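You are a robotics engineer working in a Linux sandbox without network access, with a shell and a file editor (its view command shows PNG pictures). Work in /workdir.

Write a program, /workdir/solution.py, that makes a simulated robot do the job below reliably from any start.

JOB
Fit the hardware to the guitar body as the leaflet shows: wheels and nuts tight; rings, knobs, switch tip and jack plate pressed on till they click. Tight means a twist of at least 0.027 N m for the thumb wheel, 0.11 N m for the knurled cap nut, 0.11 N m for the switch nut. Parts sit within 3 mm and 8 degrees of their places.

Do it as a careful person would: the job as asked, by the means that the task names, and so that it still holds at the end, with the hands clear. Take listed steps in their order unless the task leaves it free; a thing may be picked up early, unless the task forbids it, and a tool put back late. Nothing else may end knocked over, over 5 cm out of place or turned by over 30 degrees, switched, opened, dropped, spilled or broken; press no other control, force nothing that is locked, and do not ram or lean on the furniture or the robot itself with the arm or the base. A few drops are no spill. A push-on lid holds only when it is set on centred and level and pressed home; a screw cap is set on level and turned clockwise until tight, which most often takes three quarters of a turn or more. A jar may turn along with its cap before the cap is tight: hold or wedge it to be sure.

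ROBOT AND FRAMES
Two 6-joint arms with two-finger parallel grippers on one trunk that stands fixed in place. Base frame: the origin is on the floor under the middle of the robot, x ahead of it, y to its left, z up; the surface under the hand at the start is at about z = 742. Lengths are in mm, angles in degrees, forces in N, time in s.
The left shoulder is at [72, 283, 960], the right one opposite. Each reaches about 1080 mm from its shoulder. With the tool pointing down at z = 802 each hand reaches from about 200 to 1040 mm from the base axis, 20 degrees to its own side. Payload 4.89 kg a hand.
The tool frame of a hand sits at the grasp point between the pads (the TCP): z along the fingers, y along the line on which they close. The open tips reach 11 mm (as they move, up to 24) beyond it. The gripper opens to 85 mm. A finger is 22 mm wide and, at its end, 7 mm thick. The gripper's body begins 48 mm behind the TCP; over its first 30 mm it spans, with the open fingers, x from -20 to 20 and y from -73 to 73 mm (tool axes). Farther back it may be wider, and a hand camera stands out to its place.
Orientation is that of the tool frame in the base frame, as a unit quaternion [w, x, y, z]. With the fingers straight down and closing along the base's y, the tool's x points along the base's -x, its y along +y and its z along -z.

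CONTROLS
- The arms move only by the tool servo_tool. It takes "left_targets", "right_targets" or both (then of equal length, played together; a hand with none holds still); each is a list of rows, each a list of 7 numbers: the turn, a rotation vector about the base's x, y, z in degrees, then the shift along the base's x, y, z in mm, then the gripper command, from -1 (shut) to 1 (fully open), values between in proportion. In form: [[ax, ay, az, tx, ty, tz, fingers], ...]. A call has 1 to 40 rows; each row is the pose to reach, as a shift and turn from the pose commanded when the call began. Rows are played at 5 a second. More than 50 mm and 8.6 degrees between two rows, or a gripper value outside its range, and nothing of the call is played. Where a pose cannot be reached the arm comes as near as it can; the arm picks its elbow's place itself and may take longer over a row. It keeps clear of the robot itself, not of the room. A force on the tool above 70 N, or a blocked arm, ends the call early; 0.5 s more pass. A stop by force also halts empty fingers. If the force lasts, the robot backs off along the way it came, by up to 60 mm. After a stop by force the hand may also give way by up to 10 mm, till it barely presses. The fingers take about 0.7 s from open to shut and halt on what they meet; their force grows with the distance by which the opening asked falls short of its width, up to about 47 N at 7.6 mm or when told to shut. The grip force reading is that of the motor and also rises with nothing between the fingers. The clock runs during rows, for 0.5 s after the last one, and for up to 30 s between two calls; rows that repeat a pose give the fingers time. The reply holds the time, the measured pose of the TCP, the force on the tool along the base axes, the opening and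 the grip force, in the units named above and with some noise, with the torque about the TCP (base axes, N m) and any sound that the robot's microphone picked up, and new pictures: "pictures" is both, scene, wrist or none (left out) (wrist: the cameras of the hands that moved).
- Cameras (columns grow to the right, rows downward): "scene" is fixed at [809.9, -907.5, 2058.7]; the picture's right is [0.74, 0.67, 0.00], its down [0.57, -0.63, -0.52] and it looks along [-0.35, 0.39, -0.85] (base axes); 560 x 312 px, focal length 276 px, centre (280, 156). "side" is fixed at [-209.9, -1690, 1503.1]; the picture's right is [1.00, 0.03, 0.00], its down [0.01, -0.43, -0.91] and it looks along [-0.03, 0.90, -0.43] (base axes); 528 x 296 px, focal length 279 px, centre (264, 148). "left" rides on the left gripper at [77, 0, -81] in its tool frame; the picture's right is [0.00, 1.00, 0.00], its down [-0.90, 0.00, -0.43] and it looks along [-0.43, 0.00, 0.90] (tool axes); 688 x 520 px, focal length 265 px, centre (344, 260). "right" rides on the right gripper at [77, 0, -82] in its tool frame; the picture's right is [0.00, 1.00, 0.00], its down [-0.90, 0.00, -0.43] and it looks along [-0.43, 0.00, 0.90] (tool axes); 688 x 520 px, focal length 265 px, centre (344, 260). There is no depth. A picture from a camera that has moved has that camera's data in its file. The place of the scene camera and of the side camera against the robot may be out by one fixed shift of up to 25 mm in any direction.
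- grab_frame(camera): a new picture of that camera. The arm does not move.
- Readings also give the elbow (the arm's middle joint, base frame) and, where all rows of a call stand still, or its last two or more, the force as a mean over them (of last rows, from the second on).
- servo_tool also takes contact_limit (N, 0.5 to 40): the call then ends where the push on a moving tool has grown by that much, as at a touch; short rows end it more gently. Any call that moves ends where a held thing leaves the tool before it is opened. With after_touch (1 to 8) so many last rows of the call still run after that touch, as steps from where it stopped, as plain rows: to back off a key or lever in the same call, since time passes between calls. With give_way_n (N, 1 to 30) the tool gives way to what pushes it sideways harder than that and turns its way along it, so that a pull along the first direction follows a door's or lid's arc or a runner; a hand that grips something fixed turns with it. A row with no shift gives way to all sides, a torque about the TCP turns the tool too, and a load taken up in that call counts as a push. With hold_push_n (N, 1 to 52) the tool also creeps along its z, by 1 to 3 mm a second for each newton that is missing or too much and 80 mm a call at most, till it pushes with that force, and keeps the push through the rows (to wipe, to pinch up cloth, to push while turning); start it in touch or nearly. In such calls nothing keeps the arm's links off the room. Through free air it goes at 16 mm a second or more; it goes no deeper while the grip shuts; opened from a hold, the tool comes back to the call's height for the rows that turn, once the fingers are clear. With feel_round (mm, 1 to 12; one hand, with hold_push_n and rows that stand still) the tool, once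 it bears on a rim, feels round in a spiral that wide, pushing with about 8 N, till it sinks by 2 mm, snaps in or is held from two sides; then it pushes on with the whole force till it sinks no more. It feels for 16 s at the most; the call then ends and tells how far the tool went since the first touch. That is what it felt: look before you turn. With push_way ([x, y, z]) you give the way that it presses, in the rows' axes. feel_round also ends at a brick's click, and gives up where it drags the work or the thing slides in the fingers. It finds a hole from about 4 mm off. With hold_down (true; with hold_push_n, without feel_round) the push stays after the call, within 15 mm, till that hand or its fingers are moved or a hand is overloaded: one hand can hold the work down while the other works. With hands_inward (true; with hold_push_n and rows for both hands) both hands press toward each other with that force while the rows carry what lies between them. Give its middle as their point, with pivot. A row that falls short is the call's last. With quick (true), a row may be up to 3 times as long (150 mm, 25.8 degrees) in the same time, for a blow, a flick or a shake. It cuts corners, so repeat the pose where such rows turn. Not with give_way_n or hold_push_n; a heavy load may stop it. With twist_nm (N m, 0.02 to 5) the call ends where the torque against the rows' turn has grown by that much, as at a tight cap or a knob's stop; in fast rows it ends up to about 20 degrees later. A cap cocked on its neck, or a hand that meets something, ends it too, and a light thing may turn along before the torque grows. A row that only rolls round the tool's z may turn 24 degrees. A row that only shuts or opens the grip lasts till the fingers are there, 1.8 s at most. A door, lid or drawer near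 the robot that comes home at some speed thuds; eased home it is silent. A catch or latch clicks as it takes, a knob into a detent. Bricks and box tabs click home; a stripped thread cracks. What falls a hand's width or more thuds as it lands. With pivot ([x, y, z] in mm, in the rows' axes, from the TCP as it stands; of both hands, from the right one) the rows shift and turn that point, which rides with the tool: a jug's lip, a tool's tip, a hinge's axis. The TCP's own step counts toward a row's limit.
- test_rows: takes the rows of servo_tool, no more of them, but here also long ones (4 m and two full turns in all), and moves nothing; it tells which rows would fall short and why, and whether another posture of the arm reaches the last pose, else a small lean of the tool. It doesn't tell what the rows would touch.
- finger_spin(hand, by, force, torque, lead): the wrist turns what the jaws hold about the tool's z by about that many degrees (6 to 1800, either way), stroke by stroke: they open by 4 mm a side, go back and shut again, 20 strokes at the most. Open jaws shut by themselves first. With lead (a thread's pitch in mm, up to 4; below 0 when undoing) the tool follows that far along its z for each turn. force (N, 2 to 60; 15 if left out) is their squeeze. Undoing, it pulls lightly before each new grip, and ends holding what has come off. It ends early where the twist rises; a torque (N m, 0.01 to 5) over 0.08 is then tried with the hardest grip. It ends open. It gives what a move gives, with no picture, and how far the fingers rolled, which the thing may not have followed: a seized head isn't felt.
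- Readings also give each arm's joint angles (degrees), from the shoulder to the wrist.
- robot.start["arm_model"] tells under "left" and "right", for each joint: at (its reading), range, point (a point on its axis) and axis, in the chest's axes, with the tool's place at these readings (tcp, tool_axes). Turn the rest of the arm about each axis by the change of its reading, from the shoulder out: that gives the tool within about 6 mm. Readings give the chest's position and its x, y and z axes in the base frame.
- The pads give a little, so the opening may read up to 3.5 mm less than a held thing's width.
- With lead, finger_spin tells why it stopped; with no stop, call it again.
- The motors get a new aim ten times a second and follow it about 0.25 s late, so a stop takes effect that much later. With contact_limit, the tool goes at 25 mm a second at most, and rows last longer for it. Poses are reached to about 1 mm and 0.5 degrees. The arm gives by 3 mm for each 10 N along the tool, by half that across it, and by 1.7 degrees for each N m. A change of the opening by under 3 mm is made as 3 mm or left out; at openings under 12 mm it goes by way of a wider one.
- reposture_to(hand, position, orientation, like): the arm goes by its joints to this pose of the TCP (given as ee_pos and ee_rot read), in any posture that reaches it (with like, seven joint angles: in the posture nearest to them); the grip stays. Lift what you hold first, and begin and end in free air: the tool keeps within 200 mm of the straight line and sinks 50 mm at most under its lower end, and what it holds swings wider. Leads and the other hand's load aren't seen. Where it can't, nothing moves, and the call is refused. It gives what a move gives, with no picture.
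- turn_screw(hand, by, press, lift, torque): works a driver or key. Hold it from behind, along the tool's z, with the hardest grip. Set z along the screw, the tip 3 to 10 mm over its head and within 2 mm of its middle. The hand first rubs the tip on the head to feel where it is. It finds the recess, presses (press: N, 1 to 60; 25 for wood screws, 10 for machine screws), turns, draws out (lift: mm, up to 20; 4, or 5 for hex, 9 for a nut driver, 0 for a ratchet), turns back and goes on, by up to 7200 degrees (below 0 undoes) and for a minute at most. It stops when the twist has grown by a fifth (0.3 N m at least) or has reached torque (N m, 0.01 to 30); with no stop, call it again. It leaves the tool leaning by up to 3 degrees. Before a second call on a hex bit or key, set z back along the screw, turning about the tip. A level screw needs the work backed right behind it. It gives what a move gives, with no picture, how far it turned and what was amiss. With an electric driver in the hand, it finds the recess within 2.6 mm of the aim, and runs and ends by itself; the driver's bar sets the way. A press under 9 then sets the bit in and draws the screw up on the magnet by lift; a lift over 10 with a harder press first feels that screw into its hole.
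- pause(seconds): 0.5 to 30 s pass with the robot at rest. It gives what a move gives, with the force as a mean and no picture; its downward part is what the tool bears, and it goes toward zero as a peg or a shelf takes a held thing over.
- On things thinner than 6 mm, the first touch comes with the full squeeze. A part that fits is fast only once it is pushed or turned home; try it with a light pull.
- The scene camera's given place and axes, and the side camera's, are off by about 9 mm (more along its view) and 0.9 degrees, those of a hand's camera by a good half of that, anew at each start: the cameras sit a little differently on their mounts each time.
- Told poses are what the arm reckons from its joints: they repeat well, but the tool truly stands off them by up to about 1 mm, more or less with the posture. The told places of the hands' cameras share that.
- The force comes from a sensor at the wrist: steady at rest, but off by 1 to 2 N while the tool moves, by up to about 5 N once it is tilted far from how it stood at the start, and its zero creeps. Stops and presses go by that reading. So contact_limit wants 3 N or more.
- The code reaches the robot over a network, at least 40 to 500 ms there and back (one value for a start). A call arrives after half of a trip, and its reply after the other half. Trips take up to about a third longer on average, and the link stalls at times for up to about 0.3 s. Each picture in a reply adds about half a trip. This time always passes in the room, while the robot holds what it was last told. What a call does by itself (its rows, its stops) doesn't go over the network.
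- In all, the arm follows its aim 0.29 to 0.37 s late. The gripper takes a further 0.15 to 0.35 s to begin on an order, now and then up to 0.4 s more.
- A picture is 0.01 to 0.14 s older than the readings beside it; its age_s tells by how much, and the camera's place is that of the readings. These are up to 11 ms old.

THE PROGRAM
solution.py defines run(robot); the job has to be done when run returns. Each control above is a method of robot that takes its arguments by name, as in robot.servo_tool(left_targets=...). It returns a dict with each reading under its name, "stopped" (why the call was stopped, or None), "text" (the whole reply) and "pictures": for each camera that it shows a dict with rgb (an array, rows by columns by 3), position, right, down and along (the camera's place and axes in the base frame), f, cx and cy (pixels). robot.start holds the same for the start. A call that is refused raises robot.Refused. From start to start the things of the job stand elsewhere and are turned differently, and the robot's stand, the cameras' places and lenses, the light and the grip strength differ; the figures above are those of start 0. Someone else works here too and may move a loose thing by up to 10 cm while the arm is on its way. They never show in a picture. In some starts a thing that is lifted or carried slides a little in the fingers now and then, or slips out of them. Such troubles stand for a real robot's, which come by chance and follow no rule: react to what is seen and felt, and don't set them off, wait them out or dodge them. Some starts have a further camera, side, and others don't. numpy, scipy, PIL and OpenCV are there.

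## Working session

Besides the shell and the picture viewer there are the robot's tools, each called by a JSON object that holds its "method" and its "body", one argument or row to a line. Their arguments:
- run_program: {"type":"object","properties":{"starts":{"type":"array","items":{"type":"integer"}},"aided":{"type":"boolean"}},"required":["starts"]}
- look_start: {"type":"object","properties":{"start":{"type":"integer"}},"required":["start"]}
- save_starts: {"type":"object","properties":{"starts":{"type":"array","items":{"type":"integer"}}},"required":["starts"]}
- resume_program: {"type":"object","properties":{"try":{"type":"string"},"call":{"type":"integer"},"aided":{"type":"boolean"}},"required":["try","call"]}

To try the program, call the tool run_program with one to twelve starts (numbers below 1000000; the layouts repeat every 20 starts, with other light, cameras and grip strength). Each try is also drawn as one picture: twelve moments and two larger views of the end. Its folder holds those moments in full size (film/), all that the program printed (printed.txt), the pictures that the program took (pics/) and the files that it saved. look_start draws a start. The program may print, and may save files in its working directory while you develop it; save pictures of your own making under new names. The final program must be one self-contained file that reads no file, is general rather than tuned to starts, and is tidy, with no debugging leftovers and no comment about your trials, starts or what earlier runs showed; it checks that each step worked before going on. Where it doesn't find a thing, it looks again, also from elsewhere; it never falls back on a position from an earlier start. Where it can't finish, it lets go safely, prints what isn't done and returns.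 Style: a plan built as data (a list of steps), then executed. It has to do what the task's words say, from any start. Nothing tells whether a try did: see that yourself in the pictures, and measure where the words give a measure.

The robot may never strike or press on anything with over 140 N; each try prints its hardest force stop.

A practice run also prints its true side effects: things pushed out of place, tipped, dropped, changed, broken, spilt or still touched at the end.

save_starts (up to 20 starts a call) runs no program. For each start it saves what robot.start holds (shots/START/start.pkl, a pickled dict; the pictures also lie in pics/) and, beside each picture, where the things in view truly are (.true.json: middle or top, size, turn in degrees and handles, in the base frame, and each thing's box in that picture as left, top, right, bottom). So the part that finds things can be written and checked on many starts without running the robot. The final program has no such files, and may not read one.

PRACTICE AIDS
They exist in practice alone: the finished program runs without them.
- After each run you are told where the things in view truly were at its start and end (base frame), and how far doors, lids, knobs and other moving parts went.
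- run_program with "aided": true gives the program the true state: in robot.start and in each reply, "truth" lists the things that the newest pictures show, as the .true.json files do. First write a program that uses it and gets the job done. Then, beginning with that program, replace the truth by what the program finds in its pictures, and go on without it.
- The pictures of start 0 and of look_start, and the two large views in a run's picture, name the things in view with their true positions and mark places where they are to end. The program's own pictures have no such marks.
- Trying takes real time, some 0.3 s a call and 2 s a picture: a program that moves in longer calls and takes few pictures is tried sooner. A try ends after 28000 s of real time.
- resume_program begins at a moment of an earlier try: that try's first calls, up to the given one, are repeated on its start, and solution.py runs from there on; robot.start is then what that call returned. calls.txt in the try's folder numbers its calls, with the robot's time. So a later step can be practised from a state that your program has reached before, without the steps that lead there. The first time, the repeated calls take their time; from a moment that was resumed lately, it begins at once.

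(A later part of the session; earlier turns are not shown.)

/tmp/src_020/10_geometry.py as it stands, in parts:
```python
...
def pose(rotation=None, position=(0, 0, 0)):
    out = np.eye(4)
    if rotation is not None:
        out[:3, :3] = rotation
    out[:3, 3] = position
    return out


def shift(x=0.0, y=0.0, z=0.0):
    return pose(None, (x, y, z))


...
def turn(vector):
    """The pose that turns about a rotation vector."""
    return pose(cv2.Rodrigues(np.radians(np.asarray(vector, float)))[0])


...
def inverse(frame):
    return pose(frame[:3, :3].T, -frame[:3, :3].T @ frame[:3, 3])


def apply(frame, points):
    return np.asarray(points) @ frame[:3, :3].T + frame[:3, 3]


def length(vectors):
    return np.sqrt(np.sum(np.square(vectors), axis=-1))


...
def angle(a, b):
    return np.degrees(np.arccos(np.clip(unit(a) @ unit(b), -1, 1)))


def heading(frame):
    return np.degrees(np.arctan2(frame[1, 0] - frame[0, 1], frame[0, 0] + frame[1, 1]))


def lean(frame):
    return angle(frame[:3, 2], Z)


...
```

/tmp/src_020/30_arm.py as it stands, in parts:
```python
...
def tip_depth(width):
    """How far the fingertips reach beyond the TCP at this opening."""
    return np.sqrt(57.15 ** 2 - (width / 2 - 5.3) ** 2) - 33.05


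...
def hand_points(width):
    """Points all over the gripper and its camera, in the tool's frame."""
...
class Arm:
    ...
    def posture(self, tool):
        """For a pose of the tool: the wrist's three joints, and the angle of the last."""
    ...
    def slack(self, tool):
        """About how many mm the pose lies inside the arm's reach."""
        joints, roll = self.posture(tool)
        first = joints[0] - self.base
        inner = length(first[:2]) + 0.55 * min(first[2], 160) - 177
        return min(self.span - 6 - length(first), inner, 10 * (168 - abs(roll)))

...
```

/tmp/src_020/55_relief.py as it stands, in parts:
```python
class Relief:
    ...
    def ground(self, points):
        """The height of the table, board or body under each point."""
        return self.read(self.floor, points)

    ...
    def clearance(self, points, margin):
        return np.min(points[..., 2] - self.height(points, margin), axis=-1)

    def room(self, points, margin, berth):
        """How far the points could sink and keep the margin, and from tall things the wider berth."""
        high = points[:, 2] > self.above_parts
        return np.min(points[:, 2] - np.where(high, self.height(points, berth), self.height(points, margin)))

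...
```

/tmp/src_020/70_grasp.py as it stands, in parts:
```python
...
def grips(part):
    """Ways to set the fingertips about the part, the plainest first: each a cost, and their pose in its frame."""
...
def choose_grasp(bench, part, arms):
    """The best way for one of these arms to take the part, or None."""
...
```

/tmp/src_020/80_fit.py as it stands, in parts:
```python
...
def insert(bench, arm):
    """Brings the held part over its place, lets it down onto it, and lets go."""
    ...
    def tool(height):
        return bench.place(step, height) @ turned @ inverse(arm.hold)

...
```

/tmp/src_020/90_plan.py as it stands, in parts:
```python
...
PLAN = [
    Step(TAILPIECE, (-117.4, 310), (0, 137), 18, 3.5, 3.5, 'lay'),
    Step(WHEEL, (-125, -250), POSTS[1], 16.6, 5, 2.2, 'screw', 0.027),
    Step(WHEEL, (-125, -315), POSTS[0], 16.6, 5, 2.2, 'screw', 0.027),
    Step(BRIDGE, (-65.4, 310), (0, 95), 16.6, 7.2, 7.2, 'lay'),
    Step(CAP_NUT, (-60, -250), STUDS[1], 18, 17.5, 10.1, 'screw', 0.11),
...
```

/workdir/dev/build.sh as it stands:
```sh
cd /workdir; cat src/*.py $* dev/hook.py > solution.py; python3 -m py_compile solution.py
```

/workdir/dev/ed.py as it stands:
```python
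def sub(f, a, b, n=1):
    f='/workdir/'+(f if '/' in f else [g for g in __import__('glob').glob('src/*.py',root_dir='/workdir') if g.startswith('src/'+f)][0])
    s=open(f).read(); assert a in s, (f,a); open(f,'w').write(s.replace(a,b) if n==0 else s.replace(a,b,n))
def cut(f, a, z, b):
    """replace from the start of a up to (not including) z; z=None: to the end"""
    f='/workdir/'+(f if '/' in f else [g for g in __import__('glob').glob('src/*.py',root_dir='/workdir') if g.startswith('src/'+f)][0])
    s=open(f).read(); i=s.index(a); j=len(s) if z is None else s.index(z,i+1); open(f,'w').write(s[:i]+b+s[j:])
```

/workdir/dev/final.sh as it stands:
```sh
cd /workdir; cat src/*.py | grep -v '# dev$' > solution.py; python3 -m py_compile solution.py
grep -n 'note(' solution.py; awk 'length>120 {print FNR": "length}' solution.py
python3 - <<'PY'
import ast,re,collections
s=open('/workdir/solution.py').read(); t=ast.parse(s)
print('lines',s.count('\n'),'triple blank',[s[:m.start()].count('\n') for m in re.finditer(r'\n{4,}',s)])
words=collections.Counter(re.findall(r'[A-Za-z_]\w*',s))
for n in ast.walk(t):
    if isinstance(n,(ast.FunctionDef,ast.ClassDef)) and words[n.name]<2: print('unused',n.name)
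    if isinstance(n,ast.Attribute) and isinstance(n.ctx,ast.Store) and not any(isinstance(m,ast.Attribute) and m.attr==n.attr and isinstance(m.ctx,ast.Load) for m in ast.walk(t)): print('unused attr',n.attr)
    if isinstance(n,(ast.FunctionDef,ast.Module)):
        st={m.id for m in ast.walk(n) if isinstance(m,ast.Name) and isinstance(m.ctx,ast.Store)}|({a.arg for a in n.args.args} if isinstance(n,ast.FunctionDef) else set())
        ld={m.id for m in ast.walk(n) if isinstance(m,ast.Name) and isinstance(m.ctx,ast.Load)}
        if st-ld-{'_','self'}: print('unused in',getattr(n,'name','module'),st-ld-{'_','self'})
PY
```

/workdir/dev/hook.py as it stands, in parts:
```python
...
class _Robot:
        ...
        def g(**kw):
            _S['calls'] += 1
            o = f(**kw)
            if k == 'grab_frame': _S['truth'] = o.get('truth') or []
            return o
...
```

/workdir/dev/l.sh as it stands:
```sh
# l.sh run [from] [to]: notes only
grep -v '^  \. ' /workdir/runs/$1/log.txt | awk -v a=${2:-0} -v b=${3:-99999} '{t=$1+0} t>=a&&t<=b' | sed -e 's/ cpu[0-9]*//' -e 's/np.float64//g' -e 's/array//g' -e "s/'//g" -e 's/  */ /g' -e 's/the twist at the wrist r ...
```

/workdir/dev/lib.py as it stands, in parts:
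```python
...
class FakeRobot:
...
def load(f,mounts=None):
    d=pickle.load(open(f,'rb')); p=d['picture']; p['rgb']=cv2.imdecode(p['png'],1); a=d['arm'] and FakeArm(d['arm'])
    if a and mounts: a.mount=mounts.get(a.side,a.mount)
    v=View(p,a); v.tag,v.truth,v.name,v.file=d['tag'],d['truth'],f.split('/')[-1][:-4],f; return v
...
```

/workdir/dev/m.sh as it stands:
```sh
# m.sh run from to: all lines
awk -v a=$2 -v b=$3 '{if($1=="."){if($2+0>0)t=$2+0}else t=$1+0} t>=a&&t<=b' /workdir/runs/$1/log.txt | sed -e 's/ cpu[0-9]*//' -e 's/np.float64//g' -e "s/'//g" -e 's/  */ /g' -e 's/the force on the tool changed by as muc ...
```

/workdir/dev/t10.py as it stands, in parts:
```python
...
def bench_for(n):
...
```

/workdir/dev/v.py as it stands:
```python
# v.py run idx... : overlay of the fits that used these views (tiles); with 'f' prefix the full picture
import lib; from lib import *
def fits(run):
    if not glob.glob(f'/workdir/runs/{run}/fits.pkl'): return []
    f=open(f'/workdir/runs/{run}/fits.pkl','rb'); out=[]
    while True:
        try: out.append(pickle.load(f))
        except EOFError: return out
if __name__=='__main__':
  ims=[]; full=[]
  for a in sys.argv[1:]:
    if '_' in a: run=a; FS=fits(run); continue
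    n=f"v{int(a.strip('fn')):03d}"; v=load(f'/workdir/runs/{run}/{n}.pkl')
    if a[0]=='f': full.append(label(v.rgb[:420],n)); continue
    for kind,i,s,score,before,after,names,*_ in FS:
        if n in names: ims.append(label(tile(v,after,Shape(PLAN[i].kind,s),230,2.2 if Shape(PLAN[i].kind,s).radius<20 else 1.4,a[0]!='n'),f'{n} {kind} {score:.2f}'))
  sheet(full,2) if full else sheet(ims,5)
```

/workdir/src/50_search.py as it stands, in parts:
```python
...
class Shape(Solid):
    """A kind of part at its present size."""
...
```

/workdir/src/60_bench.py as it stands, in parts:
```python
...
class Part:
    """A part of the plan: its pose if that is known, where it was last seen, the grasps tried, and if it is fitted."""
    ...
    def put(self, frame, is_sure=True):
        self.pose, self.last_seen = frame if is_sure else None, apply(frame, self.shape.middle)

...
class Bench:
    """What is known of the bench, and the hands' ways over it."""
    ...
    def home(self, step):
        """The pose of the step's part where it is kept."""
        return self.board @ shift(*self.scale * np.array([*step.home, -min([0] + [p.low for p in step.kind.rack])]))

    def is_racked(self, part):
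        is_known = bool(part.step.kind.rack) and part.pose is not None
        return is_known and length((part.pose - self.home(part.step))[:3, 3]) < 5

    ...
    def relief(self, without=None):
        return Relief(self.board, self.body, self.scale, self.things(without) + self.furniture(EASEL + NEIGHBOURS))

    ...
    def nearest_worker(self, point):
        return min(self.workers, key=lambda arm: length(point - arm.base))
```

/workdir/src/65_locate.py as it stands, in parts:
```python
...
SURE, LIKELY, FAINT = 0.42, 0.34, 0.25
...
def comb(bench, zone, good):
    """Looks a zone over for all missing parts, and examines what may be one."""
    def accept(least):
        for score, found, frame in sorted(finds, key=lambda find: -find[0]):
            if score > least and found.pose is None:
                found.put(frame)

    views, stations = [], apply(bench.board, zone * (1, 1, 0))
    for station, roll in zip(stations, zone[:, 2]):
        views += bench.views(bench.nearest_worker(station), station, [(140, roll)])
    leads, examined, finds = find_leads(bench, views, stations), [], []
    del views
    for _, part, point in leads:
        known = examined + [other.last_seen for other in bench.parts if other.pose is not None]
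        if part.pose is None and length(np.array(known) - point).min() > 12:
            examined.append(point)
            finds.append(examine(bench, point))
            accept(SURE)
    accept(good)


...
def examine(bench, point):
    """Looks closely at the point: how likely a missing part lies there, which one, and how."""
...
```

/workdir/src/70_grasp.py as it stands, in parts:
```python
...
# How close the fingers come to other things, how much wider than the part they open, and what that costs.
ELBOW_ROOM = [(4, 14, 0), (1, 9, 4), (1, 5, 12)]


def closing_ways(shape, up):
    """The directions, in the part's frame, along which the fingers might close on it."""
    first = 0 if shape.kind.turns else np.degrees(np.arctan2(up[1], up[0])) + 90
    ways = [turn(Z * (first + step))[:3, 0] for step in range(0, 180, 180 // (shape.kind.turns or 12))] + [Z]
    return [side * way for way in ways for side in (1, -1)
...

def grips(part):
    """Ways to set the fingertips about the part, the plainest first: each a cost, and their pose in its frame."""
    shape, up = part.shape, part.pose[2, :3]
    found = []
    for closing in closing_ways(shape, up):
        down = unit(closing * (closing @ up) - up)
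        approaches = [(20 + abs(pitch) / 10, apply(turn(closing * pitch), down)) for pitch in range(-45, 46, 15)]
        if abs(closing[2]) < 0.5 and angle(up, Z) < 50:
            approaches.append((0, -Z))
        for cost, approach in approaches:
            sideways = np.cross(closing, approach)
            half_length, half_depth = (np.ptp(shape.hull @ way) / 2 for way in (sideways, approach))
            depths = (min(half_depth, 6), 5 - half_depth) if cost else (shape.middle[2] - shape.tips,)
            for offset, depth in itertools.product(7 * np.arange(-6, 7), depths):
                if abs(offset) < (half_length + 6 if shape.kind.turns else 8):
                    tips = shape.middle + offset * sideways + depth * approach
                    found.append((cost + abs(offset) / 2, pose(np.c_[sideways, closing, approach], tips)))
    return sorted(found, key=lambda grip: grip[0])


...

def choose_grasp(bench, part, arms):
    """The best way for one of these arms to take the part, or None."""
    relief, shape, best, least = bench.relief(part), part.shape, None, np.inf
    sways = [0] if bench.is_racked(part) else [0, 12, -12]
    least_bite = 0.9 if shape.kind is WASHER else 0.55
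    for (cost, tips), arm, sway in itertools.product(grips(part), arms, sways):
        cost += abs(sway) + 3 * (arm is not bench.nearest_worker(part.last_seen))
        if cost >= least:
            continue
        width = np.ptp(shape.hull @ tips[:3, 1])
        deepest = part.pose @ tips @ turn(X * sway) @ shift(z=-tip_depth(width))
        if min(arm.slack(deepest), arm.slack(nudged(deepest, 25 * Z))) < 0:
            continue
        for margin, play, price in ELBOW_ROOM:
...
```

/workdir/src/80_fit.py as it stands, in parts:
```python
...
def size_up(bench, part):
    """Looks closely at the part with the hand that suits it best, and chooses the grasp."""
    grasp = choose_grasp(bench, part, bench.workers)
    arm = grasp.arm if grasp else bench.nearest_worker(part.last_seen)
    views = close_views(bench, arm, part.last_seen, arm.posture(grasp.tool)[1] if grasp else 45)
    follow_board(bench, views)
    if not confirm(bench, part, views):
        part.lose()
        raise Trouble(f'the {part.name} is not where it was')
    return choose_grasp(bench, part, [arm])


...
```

View /tmp/a.png

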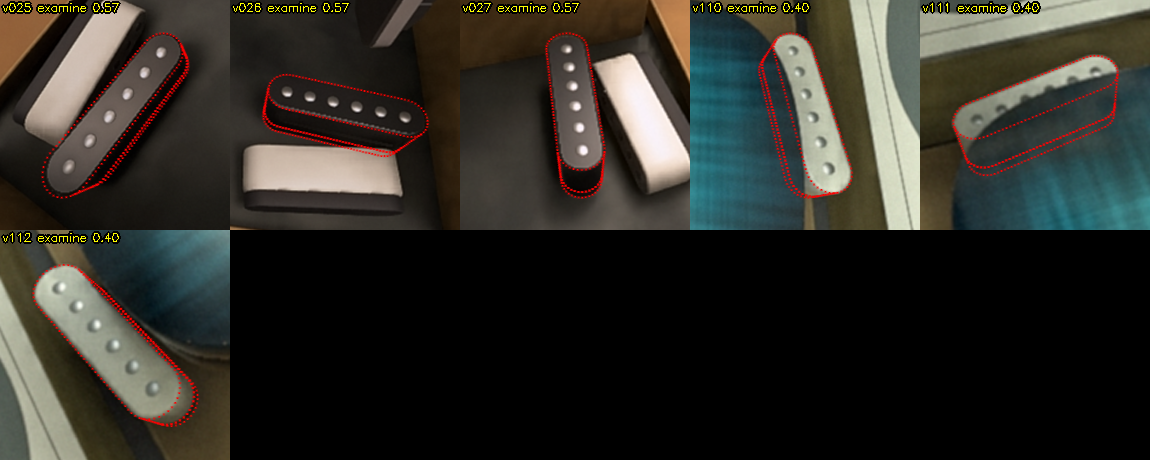

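```bash
cd /workdir && cat > /tmp/e.py <<'EOF'
import sys; sys.path.insert(0,'dev')
from ed import *
sub('65',"""                found.put(frame)

""","""                found.put(frame)

    def is_new(point):
        known = barren + [other.last_seen for other in bench.parts if other.pose is not None]
        return length(np.array(known) - point).min() > 12

""")
sub('65',"leads, examined, finds = ","leads, barren, finds = ")
cut('65',"        known = examined + [other","    accept(good)","""        while part.pose is None and is_new(point):
            finds.append(examine(bench, point))
            accept(SURE)
            if finds[-1][0] <= SURE:
                barren.append(point)
""")
EOF
python3 /tmp/e.py; sh dev/l.sh 020_start714 1120 1500 200 | grep -v others | grep -vE "body|over"
```

```text
1122s took silver pickup 37.8 37.681 0.17 True [ 0.32 0.02 -0.11] bite 7.437 lean 0 off 0
1129s hold silver pickup [v077] 0.76 d [ 0.21 -0.01 -0.47] lean 0.2 [-0.26 0.47 0.24] 0.3
1135s down -15.445 0 -16 -17
1145s inspect silver pickup [v078, v079] 0.55 d [-0.41 0. -0.57] lean 0.0
1145s misfit silver pickup True 0.415 0.425 0.156
1145s STEP black pickup
1155s inspect black pickup [v080, v081] 0.66 d [ 0.56 0.2 -0.04] lean 90.0
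1155s TROUBLE no hand can get at the black pickup
1160s STEP black pickup
1174s leads [((0.61), black pickup, ([211., 263., -6.])), ((0.51), black pickup, ([213., 258., -5.])), ((0.4), black pickup, ([179., 275., 13.])), ((0.4), black pickup, ([202., 260., 8.]))]
1192s examine black pickup [v085, v086, v087] 0.57 d [0. 0. 0.] lean 90.0
1204s inspect black pickup [v088, v089] 0.71 d [0.22 0.07 0.18] lean 90.0
1204s TROUBLE no hand can get at the black pickup
1204s STEP black pickup
1221s leads [((0.61), black pickup, ([211., 263., -6.])), ((0.5), black pickup, ([213., 258., -5.])), ((0.44), black pickup, ([201., 273., 14.])), ((0.39), black pickup, ([179., 301., 3.]))]
1240s examine black pickup [v093, v094, v095] 0.50 d [0. 0. 0.] lean 90.0
1252s inspect black pickup [v096, v097] 0.72 d [0.32 0.04 0.07] lean 90.0
1252s TROUBLE no hand can get at the black pickup
1252s STEP black pickup
1269s leads [((0.6), black pickup, ([211., 263., -5.])), ((0.49), black pickup, ([213., 258., -5.])), ((0.42), black pickup, ([179., 270., 14.])), ((0.39), black pickup, ([205., 257., -2.]))]
1288s examine black pickup [v101, v102, v103] 0.43 d [0. 0. 0.] lean 90.0
1301s inspect black pickup [v104, v105] 0.68 d [0.04 0.08 0.27] lean 90.0
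1310s took black pickup 69.1 69.413 150.483 False [0.39 0.55 0.09] bite 3.187 lean 15 off 7
1348s STEP black pickup
1359s leads [((0.6), black pickup, ([ 81., 279., 10.])), ((0.58), black pickup, ([ 80., 284., 9.])), ((0.48), black pickup, ([178., 376., -1.])), ((0.44), black pickup, ([178., 385., -1.]))]
1378s examine black pickup [v109, v110, v111] 0.85 d [0. 0. 0.] lean 90.0
1391s inspect black pickup [v112, v113] 0.77 d [-0.05 -0.17 -0.19] lean 90.0
1402s took black pickup 69.1 69.413 59.144 False [0.14 0.19 0.29] bite 5.285 lean 30 off 0
1422s STEP black pickup
1434s leads [((0.7), black pickup, ([ 80., 282., 12.])), ((0.56), black pickup, ([ 79., 282., 13.])), ((0.41), black pickup, ([ 78., 279., 12.])), ((0.35), black pickup, ([ 79., 286., 13.]))]
1454s examine black pickup [v117, v118, v119] 0.86 d [0. 0. 0.] lean 0.0
1466s inspect black pickup [v120, v121] 0.79 d [ 0.18 0.23 -0.33] lean 0.0
1473s took black pickup 17.6 17.849 0.045 True [-0.48 0. -0.26] bite 7.437 lean 0 off 0
1482s hold black pickup [v122] 0.74 d [ 0.71 -0.05 -2.01] lean 0.7 [-0.87 2.01 0.71] 1.1
1487s down -14.598 0 -16 -17
1498s inspect black pickup [v123, v124] 0.80 d [0.1 0.18 0. ] lean 0.0
1498s misfit black pickup True 0.208 0.993 0.24
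1498s STEP white pickup
```

```bash
cd /workdir/dev && cat t10.py; cat t22.py; python3 v.py 020_start714 f80 f81 f86 f87; sh m.sh 020_start714 1295 1350 170
```

```text
# grasp planning from truth on all layouts
import lib; from lib import *
import tab
NM={'wide silver pickup':6,'black pickup':7,'white pickup':8}
def bench_for(n):
    st=pickle.load(open(f'/workdir/shots/{n}/start.pkl','rb')); b=Bench(FakeRobot(st)); T=tab.things(n); p,e,loc,z=tab.board(T); s=p[3]
    b.set_body(shift(p[0],p[1],z)@turn(Z*p[2])@shift(.4,-4*s,42*s),s); sh={k.kind.name:Shape(k.kind,s) for k in PLAN}; b.parts=[Part(k,sh[k.kind.name],b.home(k)) for k in PLAN]
    b.workers=[a for a in b.arms if b.vantage(a,apply(b.body,(30,0,0)),190,0) is not None]
    R=b.relief()
    for t in T:
        if t['name'] in NM:
            q=b.parts[NM[t['name']]]; c=np.array(t['centre'])
            tilt=turn(Y*90) if t['tilt']==90 else np.eye(4); nn=R.footing(c[None],np.array([True]))[1][0]
            if 0<t['tilt']<90 and nn[2]>.999: nn=unit((c-b.board[:3,3])*(1,0,0))
            q.put(shift(*c)@turn(unit(np.cross(Z,nn))*(t['tilt'] if t['tilt']<90 else 0))@turn(Z*t['yaw'])@tilt@shift(*-q.shape.middle))
    return b
if __name__=='__main__':
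  for n in map(int,sys.argv[1:]):
    b=bench_for(n); out=f'{n} '; t0=time.time()
    for q in b.parts:
        g=choose_grasp(b,q,b.workers)
        if not g: out+=f' [{q.name} NONE]'
        elif g.cost<13: out+=g.arm.side[0]
        else:
            out+=f' [{q.name} {g.arm.side[0]} c{g.cost:.0f} lean{angle(g.tool[:3,2],-Z):.0f} w{g.width:.0f}+{g.opening-g.width:.0f}'
            if not g.direct:
                a=g.arm; a.part,a.hold,a.width,a.aim=q,g.hold,g.width,g.tool; q.pose=None
                try: F=best_spot(b,a); out+=f' ->{apply(inverse(b.board),(F@g.hold)[:3,3]).round()} l{lean(F@g.hold):.0f} t{angle(F[:3,2],-Z):.0f}'; a.fingers=0; a.aim=nudged(a.aim,15*Z); G=pose(a.aim[:3,:3],F[:3,3]+25*Z); b.route(a,G,8); a.aim=G; b.route(a,nudged(F,15*Z),8)
                except Trouble as e: out+=str(e)
                a.part=None
            out+=']'
        q.put(b.place(q.step,q.step.seat)); q.fitted=True
    print(out,f'{time.time()-t0:.0f}s',flush=True)
# sliding plans
from t10 import *
R=np.random.default_rng(1)
def trial(b,q,F):
    F[2,3]+=b.relief().ground(F[:3,3])-apply(F,q.shape.hull)[:,2].min(); q.put(F); t0=time.time()
    if b.relief(q).clearance(apply(F,q.shape.skin),0)<-.5 or np.ptp(b.relief().ground(apply(F,q.shape.skin)))>1: return ''
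    o=f'{apply(inverse(b.board),F[:3,3]).round()}'
    g=choose_grasp(b,q,b.workers)
    if g: return o+f' grasp{g.cost:.0f} |'
    try: a,T,tr=choose_slide(b,q)
    except Trouble: return o+f' NONE {time.time()-t0:.0f}s |'
    q.put(nudged(F,tr[-1])); g=choose_grasp(b,q,b.workers)
    return o+f' n{len(tr)} '+(f'c{g.cost:.0f}{"" if g.direct else "IND"}' if g else 'NOGRASP')+f' {time.time()-t0:.0f}s |'
for n in map(int,sys.argv[1:]):
    b=bench_for(n); out=f'{n} '
    for x,y,yaw in ((87,203,90),(-90,204,90),(0,192,90),(-160,110,0)): out+=trial(b,b.parts[3],b.body@shift(x*b.scale,y*b.scale,0)@turn(Z*yaw))
    for q in b.parts[:13]: q.put(b.place(q.step,q.step.seat)); q.fitted=True
    out+='\n washer '
    for k in range(14): out+=trial(b,b.parts[13],b.board@shift(R.uniform(-150,0),R.uniform(-390,-60),0))
    print(re.sub(r' +',' ',out.replace('.','')) if (re:=__import__('re')) else 0,flush=True)
 . 1296.2 l [945.2 263.9 806.9] [-0.1 0. 28.1] F [-2.3 -0.2 -1.2] M [0.03 -0.31 -0.02] w 84.8 0.0 
 . v104 call 328
 . 1300.6 l [945.8 238.5 807.5] [-0.1 0.2 -63.3] F [-2.3 -0.4 -0.3] M [0.05 -0.32 -0.01] w 84.8 0.0 
 . v105 call 330
1301s inspect black pickup [v104, v105] 0.68 d [0.04 0.08 0.27] lean 90.0
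 . 1304.2 l [968.8 218.2 792.5] [-8.8 -13.4 -62.4] F [-2.7 -0.5 0.4] M [0.07 -0.36 0.09] w 74.9 0.1 
 . 1308.0 l [971.8 210.5 763.4] [-8.8 -13.4 -62.4] F [-2.5 -0.9 0.3] M [0.13 -0.37 0.1 ] w 74.9 0.0 
 . 1309.9 l [971.6 210.8 764.5] [-8.8 -13.3 -62.4] F [-3.6 -1.4 2.9] M [0.22 -0.42 0.1 ] w 69.1 53.9 
1310s took black pickup 69.1 69.413 150.483 False [0.39 0.55 0.09] bite 3.187 lean 15 off 7
 . 1330.4 l [972.2 210.9 778.5] [-8.8 -13.3 -62.4] F [-2.4 -1.6 -0.6] M [0.22 -0.33 0.08] w 69.1 53.6 
 . 1335.0 l [842.4 242.1 802.3] [-8.8 -13.3 -62.4] F [-2.3 0. -1.3] M [-0.02 -0.32 0.06] w 69.1 53.7 
 . 1340.8 l [841.8 241.4 792.3] [11.1 -12.3 85.3] F [-0.7 0.6 -0.5] M [-0.08 -0.09 -0.03] w 69.1 54.1 
 . 1344.0 l [842.4 241.4 778.7] [11.1 -12.3 85.3] F [-0.8 0.3 0.5] M [-0.01 -0.15 -0.04] w 69.1 53.5 stopped in row 11 (left hand): TOUCH
 . 1345.0 l [842. 241.4 779.5] [11.1 -12.3 85.3] F [-0.8 0.5 -0.9] M [-0.05 -0.11 -0.05] w 69.1 53.7 
 . 1346.8 l [842. 241.4 780. ] [11.1 -12.3 85.3] F [-0.5 0.4 -0.7] M [-0.02 -0.08 -0.04] w 76.2 0.1 
 . 1348.3 l [841.4 235.2 804.3] [11.1 -12.3 85.3] F [-0.8 0.5 -0.1] M [-0.06 -0.11 -0.05] w 76.2 0.1 
1348s STEP black pickup
```

View /tmp/a.png

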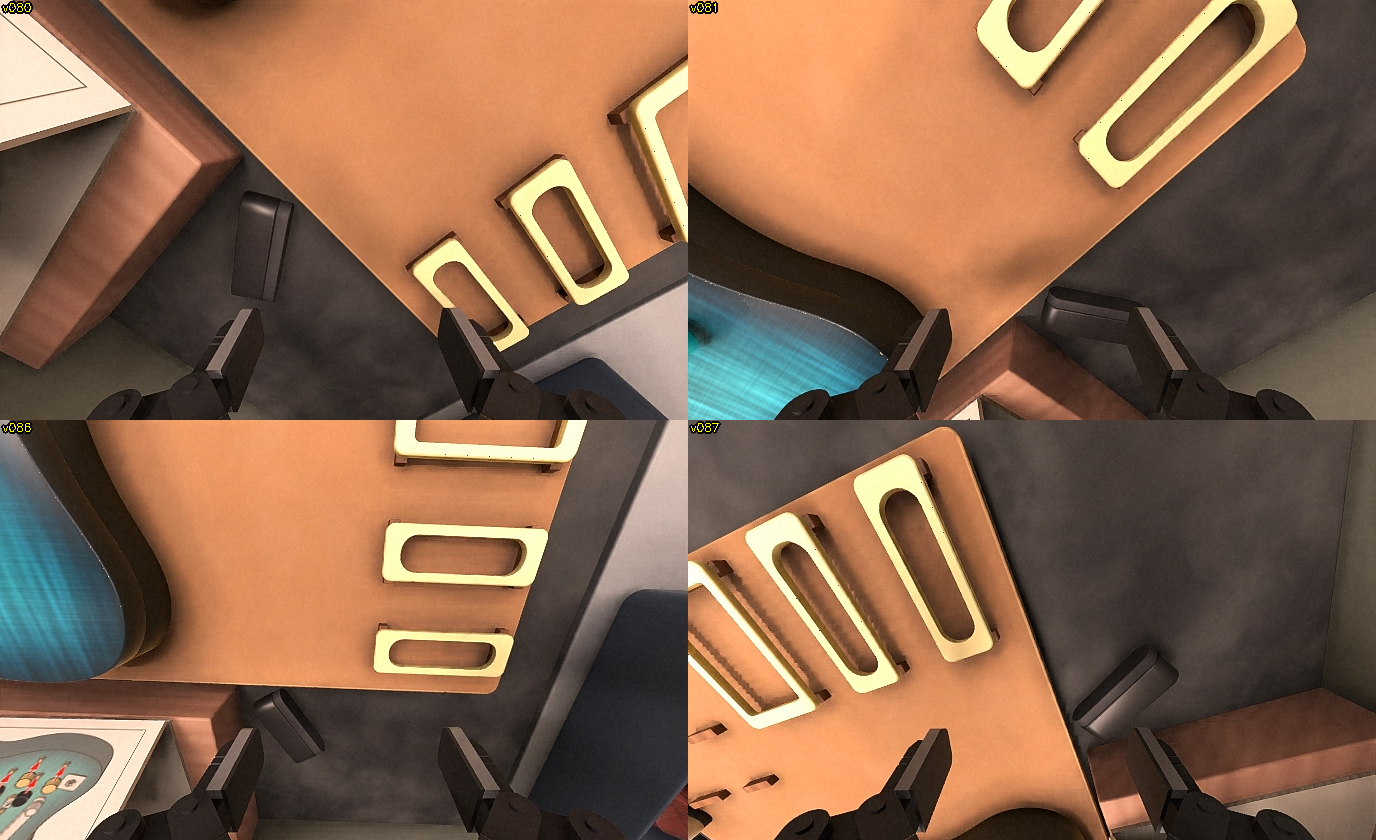

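```bash
cd /workdir/dev && cat > t25.py <<'EOF'
# real bench at a logged inspect
from v import *
def real_bench(run,name):
    st=pickle.load(open(f'/workdir/runs/{run}/start.pkl','rb')); b=Bench(FakeRobot(st))
    b.body,b.board,b.scale,parts,mounts=pickle.load(open(f'/workdir/runs/{run}/{name}.pkl','rb'))['state']
    sh={k.kind.name:Shape(k.kind,b.scale) for k in PLAN}; b.parts=[Part(k,sh[k.kind.name],b.home(k)) for k in PLAN]
    for p,q in zip(b.parts,parts): p.pose,p.last_seen,p.fitted=q
    b.workers=[a for a in b.arms if a.side in mounts]
    for kind,i,s,score,before,after,names,body,board in fits(run):
        if name in names: p=b.parts[i]; p.put(after); b.board=board; return b,p
if __name__=='__main__':
    b,p=real_bench(*sys.argv[1:3]); arm=b.nearest_worker(p.last_seen); R=b.relief(p); S=p.shape
    print(apply(inverse(b.board),p.last_seen),p.last_seen,b.scale,arm.span,arm.hand,arm.wrist)
    out=[]
    for (cost,tips),sway in itertools.product(grips(p),(0,12,-12,24,-24)):
        w=np.ptp(S.hull@tips[:3,1]); T=p.pose@tips@turn(X*sway)@shift(z=-tip_depth(w))
        if abs(apply(inverse(tips),S.middle)[0])>1 or apply(inverse(tips),S.middle)[2]>0: continue
        J=arm.posture(T)[0]; P=[apply(T,hand_points(round(w+9))),*(J[:,None]+arm.WRIST_JOINTS)]
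        if arm.slack(T)>-25: out.append(f'w{w:.0f} s{sway} l{angle(T[:3,2],-Z):.0f} roll{arm.posture(T)[1]:.0f} slack{arm.slack(T):.0f} '+' '.join(f'{R.room(q,1,8):.0f}' for q in P))
    print(*sorted(out),sep='\n')
EOF
python3 t25.py 020_start714 v081
```

```text
[210.69 262.83  -5.62] [970.86 213.67 747.17] 0.9916150086691727 816.9830610836482 241.99726 100.08293999999994
w26 s-12 l12 roll150 slack21 -91 98 176 203
w26 s-12 l19 roll-38 slack-4 -147 130 128 43
w26 s-12 l19 roll150 slack68 -82 105 145 182
w26 s-12 l32 roll-39 slack35 -133 97 78 103
w26 s-12 l32 roll151 slack103 -85 60 100 156
w26 s-12 l46 roll-37 slack57 -130 36 7 68
w26 s-12 l46 roll155 slack121 -82 14 18 91
w26 s-24 l24 roll152 slack52 -7 72 138 161
w26 s-24 l28 roll152 slack94 -9 87 120 158
w26 s-24 l28 roll153 slack2 -9 62 166 179
w26 s-24 l38 roll-47 slack-8 -161 86 82 37
w26 s-24 l38 roll154 slack125 -52 44 77 141
w26 s-24 l50 roll-47 slack17 -159 30 26 62
w26 s-24 l50 roll158 slack101 -54 -5 23 104
w26 s0 l0 roll-32 slack-15 -125 152 192 48
w26 s0 l0 roll148 slack-15 -125 152 192 48
w26 s0 l15 roll-34 slack35 -121 122 138 125
w26 s0 l15 roll146 slack35 -121 122 138 125
w26 s0 l30 roll-33 slack72 -119 75 92 120
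w26 s0 l30 roll147 slack72 -119 75 92 120
w26 s0 l45 roll-30 slack92 -106 27 16 79
w26 s0 l45 roll150 slack92 -106 27 16 79
w26 s12 l12 roll-30 slack21 -91 98 176 203
w26 s12 l19 roll-30 slack68 -82 105 145 182
w26 s12 l19 roll142 slack-4 -147 130 128 43
w26 s12 l32 roll-29 slack103 -85 60 100 156
w26 s12 l32 roll141 slack35 -133 97 78 103
w26 s12 l46 roll-25 slack121 -82 14 18 91
w26 s12 l46 roll143 slack57 -130 36 7 68
w26 s24 l24 roll-28 slack52 -7 72 138 161
w26 s24 l28 roll-27 slack2 -9 62 166 179
w26 s24 l28 roll-28 slack94 -9 87 120 158
w26 s24 l38 roll-26 slack125 -52 44 77 141
w26 s24 l38 roll133 slack-8 -161 86 82 37
w26 s24 l50 roll-22 slack140 -54 -5 23 104
w26 s24 l50 roll133 slack17 -159 30 26 62
w69 s-12 l13 roll56 slack28 -59 119 136 102
w69 s-12 l19 roll-115 slack-14 -167 73 165 189
w69 s-12 l20 roll54 slack-16 -125 132 126 18
w69 s-12 l20 roll57 slack67 -21 71 137 173
w69 s-12 l32 roll-111 slack20 -78 66 132 156
w69 s-12 l32 roll55 slack98 -18 68 88 137
w69 s-12 l46 roll-108 slack44 -10 21 87 52
w69 s-12 l46 roll51 slack114 -37 -10 37 98
w69 s-24 l25 roll56 slack60 -59 86 102 140
w69 s-24 l29 roll54 slack95 -25 65 104 157
w69 s-24 l29 roll56 slack21 -94 105 92 86
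w69 s-24 l38 roll51 slack121 -25 37 70 134
w69 s-24 l38 roll54 slack-19 -141 86 82 13
w69 s-24 l49 roll-94 slack-8 -15 14 60 41
w69 s-24 l50 roll44 slack133 -84 -11 21 85
w69 s0 l1 roll-122 slack-11 -176 155 183 57
w69 s0 l1 roll58 slack-11 -61 155 183 57
w69 s0 l15 roll-120 slack30 -131 96 162 180
w69 s0 l15 roll60 slack30 -12 96 162 180
w69 s0 l30 roll-118 slack63 -76 48 125 143
w69 s0 l30 roll62 slack63 -15 48 125 143
w69 s0 l45 roll-119 slack85 -16 15 62 96
w69 s0 l45 roll61 slack85 -35 15 62 96
w69 s12 l13 roll-124 slack28 -140 119 136 102
w69 s12 l19 roll65 slack-14 -6 73 165 189
w69 s12 l20 roll-123 slack67 -107 71 137 173
w69 s12 l20 roll-126 slack-16 -179 132 126 18
w69 s12 l32 roll-125 slack98 -58 68 88 137
w69 s12 l32 roll69 slack20 -8 66 132 156
w69 s12 l46 roll-129 slack114 -19 -10 37 98
w69 s12 l46 roll72 slack44 -34 21 87 52
w69 s24 l25 roll-124 slack60 -115 86 102 140
w69 s24 l29 roll-124 slack21 -161 105 92 86
w69 s24 l29 roll-126 slack95 -77 65 104 157
w69 s24 l38 roll-126 slack-19 -196 86 82 13
w69 s24 l38 roll-129 slack121 -41 37 70 134
w69 s24 l49 roll86 slack-8 -25 14 60 41
w69 s24 l50 roll-136 slack133 -84 -11 21 85
```

{"method": "save_starts", "body": {
  "starts": [34,54,74,94,114,63,83,123,33,53,73,37,57,30,50,44,64,26,46,41]
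}}

```text
shots/34: start.pkl, pics/000_scene.true.json, pics/000_right.true.json, pics/000_left.true.json, pics/000_side.true.json
shots/54: start.pkl, pics/000_scene.true.json, pics/000_right.true.json, pics/000_left.true.json, pics/000_side.true.json
shots/74: start.pkl, pics/000_scene.true.json, pics/000_right.true.json, pics/000_left.true.json, pics/000_side.true.json
shots/94: start.pkl, pics/000_scene.true.json, pics/000_right.true.json, pics/000_left.true.json, pics/000_side.true.json
shots/114: start.pkl, pics/000_scene.true.json, pics/000_right.true.json, pics/000_left.true.json, pics/000_side.true.json
shots/63: start.pkl, pics/000_scene.true.json, pics/000_right.true.json, pics/000_left.true.json, pics/000_side.true.json
shots/83: start.pkl, pics/000_scene.true.json, pics/000_right.true.json, pics/000_left.true.json, pics/000_side.true.json
shots/123: start.pkl, pics/000_scene.true.json, pics/000_right.true.json, pics/000_left.true.json, pics/000_side.true.json
shots/33: start.pkl, pics/000_scene.true.json, pics/000_right.true.json, pics/000_left.true.json, pics/000_side.true.json
shots/53: start.pkl, pics/000_scene.true.json, pics/000_right.true.json, pics/000_left.true.json, pics/000_side.true.json
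shots/73: start.pkl, pics/000_scene.true.json, pics/000_right.true.json, pics/000_left.true.json, pics/000_side.true.json
shots/37: start.pkl, pics/000_scene.true.json, pics/000_right.true.json, pics/000_left.true.json, pics/000_side.true.json
shots/57: start.pkl, pics/000_scene.true.json, pics/000_right.true.json, pics/000_left.true.json, pics/000_side.true.json
shots/30: start.pkl, pics/000_scene.true.json, pics/000_right.true.json, pics/000_left.true.json, pics/000_side.true.json
shots/50: start.pkl, pics/000_scene.true.json, pics/000_right.true.json, pics/000_left.true.json, pics/000_side.true.json
shots/44: start.pkl, pics/000_scene.true.json, pics/000_right.true.json, pics/000_left.true.json, pics/000_side.true.json
shots/64: start.pkl, pics/000_scene.true.json, pics/000_right.true.json, pics/000_left.true.json, pics/000_side.true.json
shots/26: start.pkl, pics/000_scene.true.json, pics/000_right.true.json, pics/000_left.true.json, pics/000_side.true.json
shots/46: start.pkl, pics/000_scene.true.json, pics/000_right.true.json, pics/000_left.true.json, pics/000_side.true.json
shots/41: start.pkl, pics/000_scene.true.json, pics/000_right.true.json, pics/000_left.true.json, pics/000_side.true.json
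```

```bash
cd /workdir/dev && cat > /tmp/q.py <<'EOF'
from t10 import *
for n in (14,34,54,74,94,114,3,23,43,63,83,13,33,53):
    b=bench_for(n); print(n,round(b.scale,3),b.board[:3,3].round(),*[apply(inverse(b.board),q.last_seen).round() for q in b.parts[6:9]])
EOF
PYTHONPATH=. python3 /tmp/q.py
```

```text
Traceback (most recent call last):
  File "/tmp/q.py", line 1, in <module>
    from t10 import *
  File "/workdir/dev/t10.py", line 2, in <module>
    import lib; from lib import *
    ^^^^^^^^^^
  File "/workdir/dev/lib.py", line 4, in <module>
    for _f in sorted(glob.glob('/workdir/src/*.py')): exec(compile(open(_f).read(),_f,'exec'))
                                                      ~~~~^^^^^^^^^^^^^^^^^^^^^^^^^^^^^^^^^^^^
  File "/workdir/src/10_geometry.py", line 12, in <module>
    import cv2
ModuleNotFoundError: No module named 'cv2'
```

```bash
cd /workdir/dev && cp /tmp/q.py q.py; export OMP_NUM_THREADS=1; python3 q.py; (python3 t10.py 34 54 74 94 114 63 83 123 41 > /tmp/o0 2>&1 & python3 t10.py 33 53 73 37 57 30 50 44 64 26 46 >/tmp/o1 2>&1; wait); cat /tmp/o0 /tmp/o1 | sed 's/  */ /g; s/\. / /g' | cut -c1-260
```

```text
14 0.992 [741. -32. 753.] [ -1. 231.  14.] [210. 262.  -4.] [-160.  290.   14.]
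34 0.992 [741. -32. 753.] [ -1. 231.  14.] [210. 262.  -4.] [-160.  290.   14.]
54 0.992 [741. -32. 753.] [ -1. 231.  14.] [210. 262.  -4.] [-160.  290.   14.]
74 0.992 [741. -32. 753.] [ -1. 231.  14.] [210. 262.  -4.] [-160.  290.   14.]
94 0.992 [741. -32. 753.] [ -1. 231.  14.] [210. 262.  -4.] [-160.  290.   14.]
114 0.992 [741. -32. 753.] [ -1. 231.  14.] [210. 262.  -4.] [-160.  290.   14.]
3 0.926 [792. -16. 749.] [ 48. 230.  12.] [-192.  257.   -5.] [217. 246.  -1.]
23 0.926 [792. -16. 749.] [ 48. 230.  12.] [-192.  257.   -5.] [217. 246.  -1.]
43 0.926 [792. -16. 749.] [ 48. 230.  12.] [-192.  257.   -5.] [217. 246.  -1.]
63 0.926 [792. -16. 749.] [ 48. 230.  12.] [-192.  257.   -5.] [217. 246.  -1.]
83 0.927 [792. -16. 749.] [ 48. 231.  12.] [-192.  256.   -5.] [217. 246.  -1.]
13 0.996 [693. 102. 757.] [  7. 260.  13.] [226. 270.  -1.] [195. 277.  -5.]
33 0.996 [693. 102. 757.] [  7. 260.  13.] [226. 270.  -1.] [195. 277.  -5.]
53 0.996 [693. 102. 757.] [  7. 260.  13.] [226. 270.  -1.] [195. 277.  -5.]
34 lrrlrrl [black pickup l c138 lean12 w26+9 ->[ 30 291 9.] l90 t0]llllrrrrrrrr 25s
54 lrrlrrl [black pickup l c138 lean12 w26+9 ->[ 30 291 9.] l90 t0]llllrrrrrrrr 24s
74 lrrlrrl [black pickup l c138 lean12 w26+9 ->[ 30 291 9.] l90 t0]llllrrrrrrrr 24s
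94 lrrlrrl [black pickup l c138 lean12 w26+9 ->[ 30 291 9.] l90 t0]llllrrrrrrrr 24s
114 lrrlrrl [black pickup l c138 lean12 w26+9 ->[ 30 291 9.] l90 t0]llllrrrrrrrr 24s
63 lrrl [cap nut r c30 lean0 w14+14 ->[-100 -180 0.] l0 t0]rl [black pickup l c62 lean45 w65+14 ->[-100 378 0.] l0 t45] [white pickup l c71 lean19 w65+9 ->[ 80 260 0.] l0 t15]lllrrrrrrrr 18s
83 lrrl [cap nut r c30 lean0 w14+14 ->[-100 -180 0.] l0 t0]rl [black pickup l c62 lean45 w65+14 ->[-100 378 0.] l0 t45] [white pickup l c71 lean19 w65+9 ->[ 80 260 0.] l0 t15]lllrrrrrrrr 18s
123 lrrl [cap nut r c30 lean0 w14+14 ->[-100 -180 0.] l0 t0]rl [black pickup l c62 lean45 w65+14 ->[-100 378 0.] l0 t45] [white pickup l c71 lean19 w65+9 ->[ 80 260 0.] l0 t15]lllrrrrrrrr 18s
41 lrrlrrllllllrrrrrrrr 2s
33 lrrllrll [white pickup l c115 lean30 w26+14 ->[ 91 261 9.] l90 t30]lllrrrrrrrr 26s
53 lrrllrll [white pickup l c115 lean30 w26+14 ->[ 91 261 9.] l90 t30]lllrrrrrrrr 26s
73 lrrllrll [white pickup l c115 lean30 w26+14 ->[ 91 261 9.] l90 t30]lllrrrrrrrr 25s
37 lrrlrrllllllrrrrrrrr 2s
57 lrrlrrllllllrrrrrrrr 2s
30 lrrlrrll [white pickup l c116 lean0 w25+9 ->[ 12 232 9.] l90 t0]lllrrrrrrrr 25s
50 lrrlrrll [white pickup l c116 lean0 w25+9 ->[ 12 232 9.] l90 t0]lllrrrrrrrr 26s
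44 lrrlrrl [black pickup l c113 lean15 w69+14 ->[-80 392 9.] l90 t15]llllrrrrrrrr 26s
64 lrrlrrl [black pickup l c113 lean15 w69+14 ->[-80 392 9.] l90 t15]llllrrrrrrrr 25s
26 lrrlrrl [black pickup l c62 lean30 w67+14 ->[-100 376 2.] l15 t45]llllrrrrrrrr 9s
46 lrrlrrl [black pickup l c62 lean30 w67+14 ->[-100 376 2.] l15 t45]llllrrrrrrrr 9s
```

```bash
cd /workdir && cat > /tmp/e.py <<'EOF'
import sys; sys.path.insert(0,'dev')
from ed import *
sub('70','''def grips(part):
''','''def grips(part, fineness):
''')
sub('70',"""        approaches = [(20 + abs(pitch) / 10, apply(turn(closing * pitch), down)) for pitch in range(-45, 46, 15)]
""","""        approaches = [(20 + abs(pitch) / 10, apply(turn(closing * pitch), down))
                      for pitch in np.linspace(-45, 45, 6 * fineness + 1)]
""")
sub('70','''def choose_grasp(bench, part, arms):
''','''def choose_grasp(bench, part, arms, fineness=1):
''')
sub('70',"""    sways = [0] if bench.is_racked(part) else [0, 12, -12]
""","""    sways = [0] if bench.is_racked(part) else [0, 12, -12] if fineness == 1 else [0, 6, -6, 12, -12, 18, -18]
""")
sub('70',"itertools.product(grips(part), arms, sways)","itertools.product(grips(part, fineness), arms, sways)")
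EOF
python3 /tmp/e.py; cd dev; cat > t26.py <<'EOF'
from t10 import *
from t25 import real_bench
R=np.random.default_rng(int(sys.argv[1]))
def d(g): return f'c{g.cost:.0f} b{g.bite:.1f} w{g.width:.0f}+{g.opening-g.width:.0f} l{angle(g.tool[:3,2],-Z):.0f}' if g else 'NONE'
def both(b,q):
    a=[b.nearest_worker(q.last_seen)]; g=choose_grasp(b,q,a)
    if g and g.bite>=4: return None
    t=time.time(); return d(g)+' > '+d(choose_grasp(b,q,a,2))+f' {time.time()-t:.0f}s'
if sys.argv[1]=='0':
  for v in ('v081','v089','v097','v105'): print(both(*real_bench('020_start714',v)),flush=True)
B={n:bench_for(n) for n in range(20)}; t0=time.time(); k=0
while time.time()-t0<300:
    n=R.integers(20); b=B[n]; q=b.parts[R.choice((6,7,7))]
    for o in b.parts[6:9]: o.pose=None
    F=b.board@shift(R.uniform(175,235),R.uniform(235,300),0)@turn(Z*R.uniform(0,360))@turn(Y*R.choice((0,90) if q is b.parts[7] else (0,)))@shift(*-q.shape.middle)
    F[2,3]+=b.relief().ground(apply(F,q.shape.middle))-apply(F,q.shape.hull)[:,2].min(); q.put(F)
    if b.relief(q).clearance(apply(F,q.shape.skin),0)<-.5 or np.ptp(b.relief().ground(apply(F,q.shape.skin)))>1: continue
    k+=1; o=both(b,q)
    if o: print(n,q.name[:3],apply(inverse(b.board),q.last_seen).round(),round(lean(F)),round(np.degrees(np.arctan2(F[1,1],F[0,1]))-heading(b.board))%180,o,flush=True)
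print(k)
EOF
export OMP_NUM_THREADS=1; (python3 t26.py 0 > /tmp/o0 2>&1 & python3 t26.py 1 >/tmp/o1 2>&1; wait); cat /tmp/o0 /tmp/o1
```

```text
NONE > c137 b4.4 w26+9 l19 5s
NONE > c137 b4.4 w26+9 l19 5s
NONE > c136 b4.7 w26+9 l19 5s
c150 b3.2 w69+5 l15 > c136 b4.8 w26+9 l19 5s
2 bla [198. 251.  -1.] 0 16 c59 b3.8 w65+14 l15 > c59 b3.8 w65+14 l15 7s
1 bla [186. 266.  -5.] 90 87 c131 b3.6 w26+9 l0 > c131 b3.6 w26+9 l0 8s
14 bla [204. 244.  -1.] 0 21 c74 b3.3 w69+9 l15 > c74 b3.3 w69+9 l15 5s
10 bla [182. 259.  -5.] 90 93 c133 b3.5 w25+9 l0 > c129 b4.1 w25+9 l6 8s
10 bla [205. 255.  -5.] 90 6 c107 b3.4 w66+5 l30 > c85 b3.9 w66+5 l38 6s
15 bla [209. 240.  -1.] 0 26 NONE > c93 b7.0 w18+9 l23 6s
5 sil [230. 262.  -1.] 0 59 c62 b3.9 w65+14 l45 > c59 b4.1 w65+9 l38 10s
250
7 bla [231. 250.  -5.] 90 171 c188 b2.2 w26+9 l46 > c148 b5.0 w26+9 l41 8s
7 sil [230. 276.  -1.] 0 83 c63 b3.4 w38+9 l12 > c63 b3.4 w38+9 l12 9s
18 bla [194. 250.  -5.] 90 162 c128 b3.9 w24+9 l45 > c128 b3.9 w24+9 l45 8s
9 bla [177. 263.  -5.] 90 86 c133 b3.5 w25+9 l0 > c133 b3.5 w25+9 l0 8s
18 bla [196. 263.  -5.] 90 16 c136 b3.9 w24+5 l45 > c135 b5.1 w24+9 l18 7s
249
```

```bash
cd /workdir && cat > /tmp/e.py <<'EOF'
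import sys; sys.path.insert(0,'dev')
from ed import *
sub('70','def grips(part, fineness):','def grips(part, pitches):')
sub('70',"""down))
                      for pitch in np.linspace(-45, 45, 6 * fineness + 1)]
""","""down)) for pitch in pitches]
""")
sub('70','arms, fineness=1):','arms, leanings=FEW_LEANINGS):')
sub('70',"""    sways = [0] if bench.is_racked(part) else [0, 12, -12] if fineness == 1 else [0, 6, -6, 12, -12, 18, -18]
""","""    sways = [0] if bench.is_racked(part) else leanings.sways
""")
sub('70',"grips(part, fineness), arms","grips(part, leanings.pitches), arms")
sub('70',"""ELBOW_ROOM = [(4, 14, 0), (1, 9, 4), (1, 5, 12)]
""","""ELBOW_ROOM = [(4, 14, 0), (1, 9, 4), (1, 5, 12)]

# How the hand may lean: about the line on which it closes, and across that.
Leanings = namedtuple('Leanings', 'pitches sways')
FEW_LEANINGS = Leanings(np.linspace(-45, 45, 7), (0, 12, -12))
MANY_LEANINGS = Leanings(np.linspace(-45, 45, 13), (0, 6, -6, 12, -12, 18, -18))
""")
sub('80',"""    return choose_grasp(bench, part, [arm])
""","""    grasp = choose_grasp(bench, part, [arm])
    return grasp if grasp and grasp.bite > 4 else choose_grasp(bench, part, [arm], MANY_LEANINGS)
""")
EOF
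python3 /tmp/e.py; sh dev/final.sh; sh dev/build.sh; cd dev; cat > tw.py <<'EOF'
# screwing summary: degrees rolled per part, and seat heights
import sys,re,glob
for f in sorted(glob.glob(f'/workdir/runs/{sys.argv[1]}*/log.txt')):
    o=[];cur=[];sn=0
    for l in open(f):
        if l.startswith('  .'): sn+=l.count('snap'); continue
        w=l.split()
        if len(w)>4 and w[2]=='spin': cur.append(w[3].split('.')[0]+('T' if w[4]=='True' else ''))
        if ' misfit ' in l and cur: o.append('+'.join(cur)+f'({float(w[-2]):.1f})' if w[-2][-1].isdigit() else 'FAIL'); cur=[]
    print(f.split('start')[1][:-8],'snaps',sn,*o)
EOF
python3 tw.py 020
```

```text
lines 1810 triple blank []
unused in module {'WRIST_JOINTS'}
unused in lay {'bench', 'arm', 'part'}
700 snaps 9 600+320T+1T(1.5) 600+326T+9T(1.5) 600+600+500T+0T(1.0) 600+600+476T+1T(1.4) 560+600+600+439T+1T(0.3)
701 snaps 9 600+200T+90T+0T(1.2) 600+235T+0T(0.6) 600+600+548T+0T(2.0) 600+600+600+38T+0T(2.0) 600+600+512+600+23T+18T(0.3)
703 snaps 9 600+351T+1T(0.9) 600+345T+1T(0.8) 600+600+600+81T+0T(0.9) 600+600+600+108T+0T(1.4) 600+600+600+600+8T+0T(0.1)
705 snaps 9 600+527T+0T(1.1) 600+508T+1T(1.0) 600+513+600+337T+7T(1.0) 600+600+600+470T+0T(1.1) 600+600+475T+0T(0.4)
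706 snaps 9 600+503T+1T(1.4) 600+509T+1T(1.7) 600+600+600+170T+8T(1.2) 600+600+600+241T+8T(1.4) 600+600+600+128T+0T(0.0)
707 snaps 9 600+571T+1T(1.1) 600+550T+1T(1.3) 590+600+600+545T+0T(1.1) 600+600+600+600+19T+0T(0.6) 600+600+600+457T+0T(0.7)
709 snaps 9 600+318T+1T(1.0) 600+318T+9T(1.2) 565+600+600+38T+8T(1.2) 600+600+562T+0T(0.5) 600+600+600+431T+0T(0.3)
710 snaps 9 600+336T+1T(0.8) 600+342T+1T(0.8) 600+600+600+561T+1T(1.1) 600+600+600+600+109T+0T(0.4) 600+600+600+274T+0T(0.4)
711 snaps 9 600+528T+1T(1.7) 600+513T+1T(1.3) 600+600+490T+5T(1.1) 600+600+513T+16T(0.6) 600+600+600+481T+0T(0.6)
714 snaps 9 600+416T+1T(0.9) 600+364T+1T(0.7) 600+600+600+376T+0T(1.5) 600+600+600+338T+6T(1.0) 600+600+600+221T+0T(0.6)
717 snaps 9 600+296T+1T(1.3) 600+271T+10T(1.0) 600+600+600+9T+1T(1.2) 600+600+600+156T+1T(0.4) 600+600+600+580T+1T(-0.1)
719 snaps 9 600+472T+1T(1.9) 600+472T+1T(1.5) 600+600+600+183T+0T(1.1) 600+600+600+163T+8T(1.1) 600+493+600+147T+8T(0.0)
```

```bash
cd /workdir && grep -ohE "heard: [a-z ,]+" runs/020_*/log.txt | sort | uniq -c; grep -ohE "stopped[^(]*\((left|right) hand\): .{50}|stopped: .{70}" runs/020_*/log.txt | sed -E 's/.*hand\): //' | sort | uniq -c; ls runs/020_start717 | grep -v '^v' ; cat runs/020_start717/printed.txt | cut -c1-300 | head
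```

```text
    102 heard: snap
      6 heard: snap stopped in row 
     22 it sank and bears again, or is held from two sides
    249 the force on the tool changed by as much as was as
     20 the held thing left the tool; the commanded pose i
calls.txt
film
film.png
fits.pkl
log.txt
pics
printed.txt
solution.py
start.pkl
4 troubles; All parts are fitted.
```

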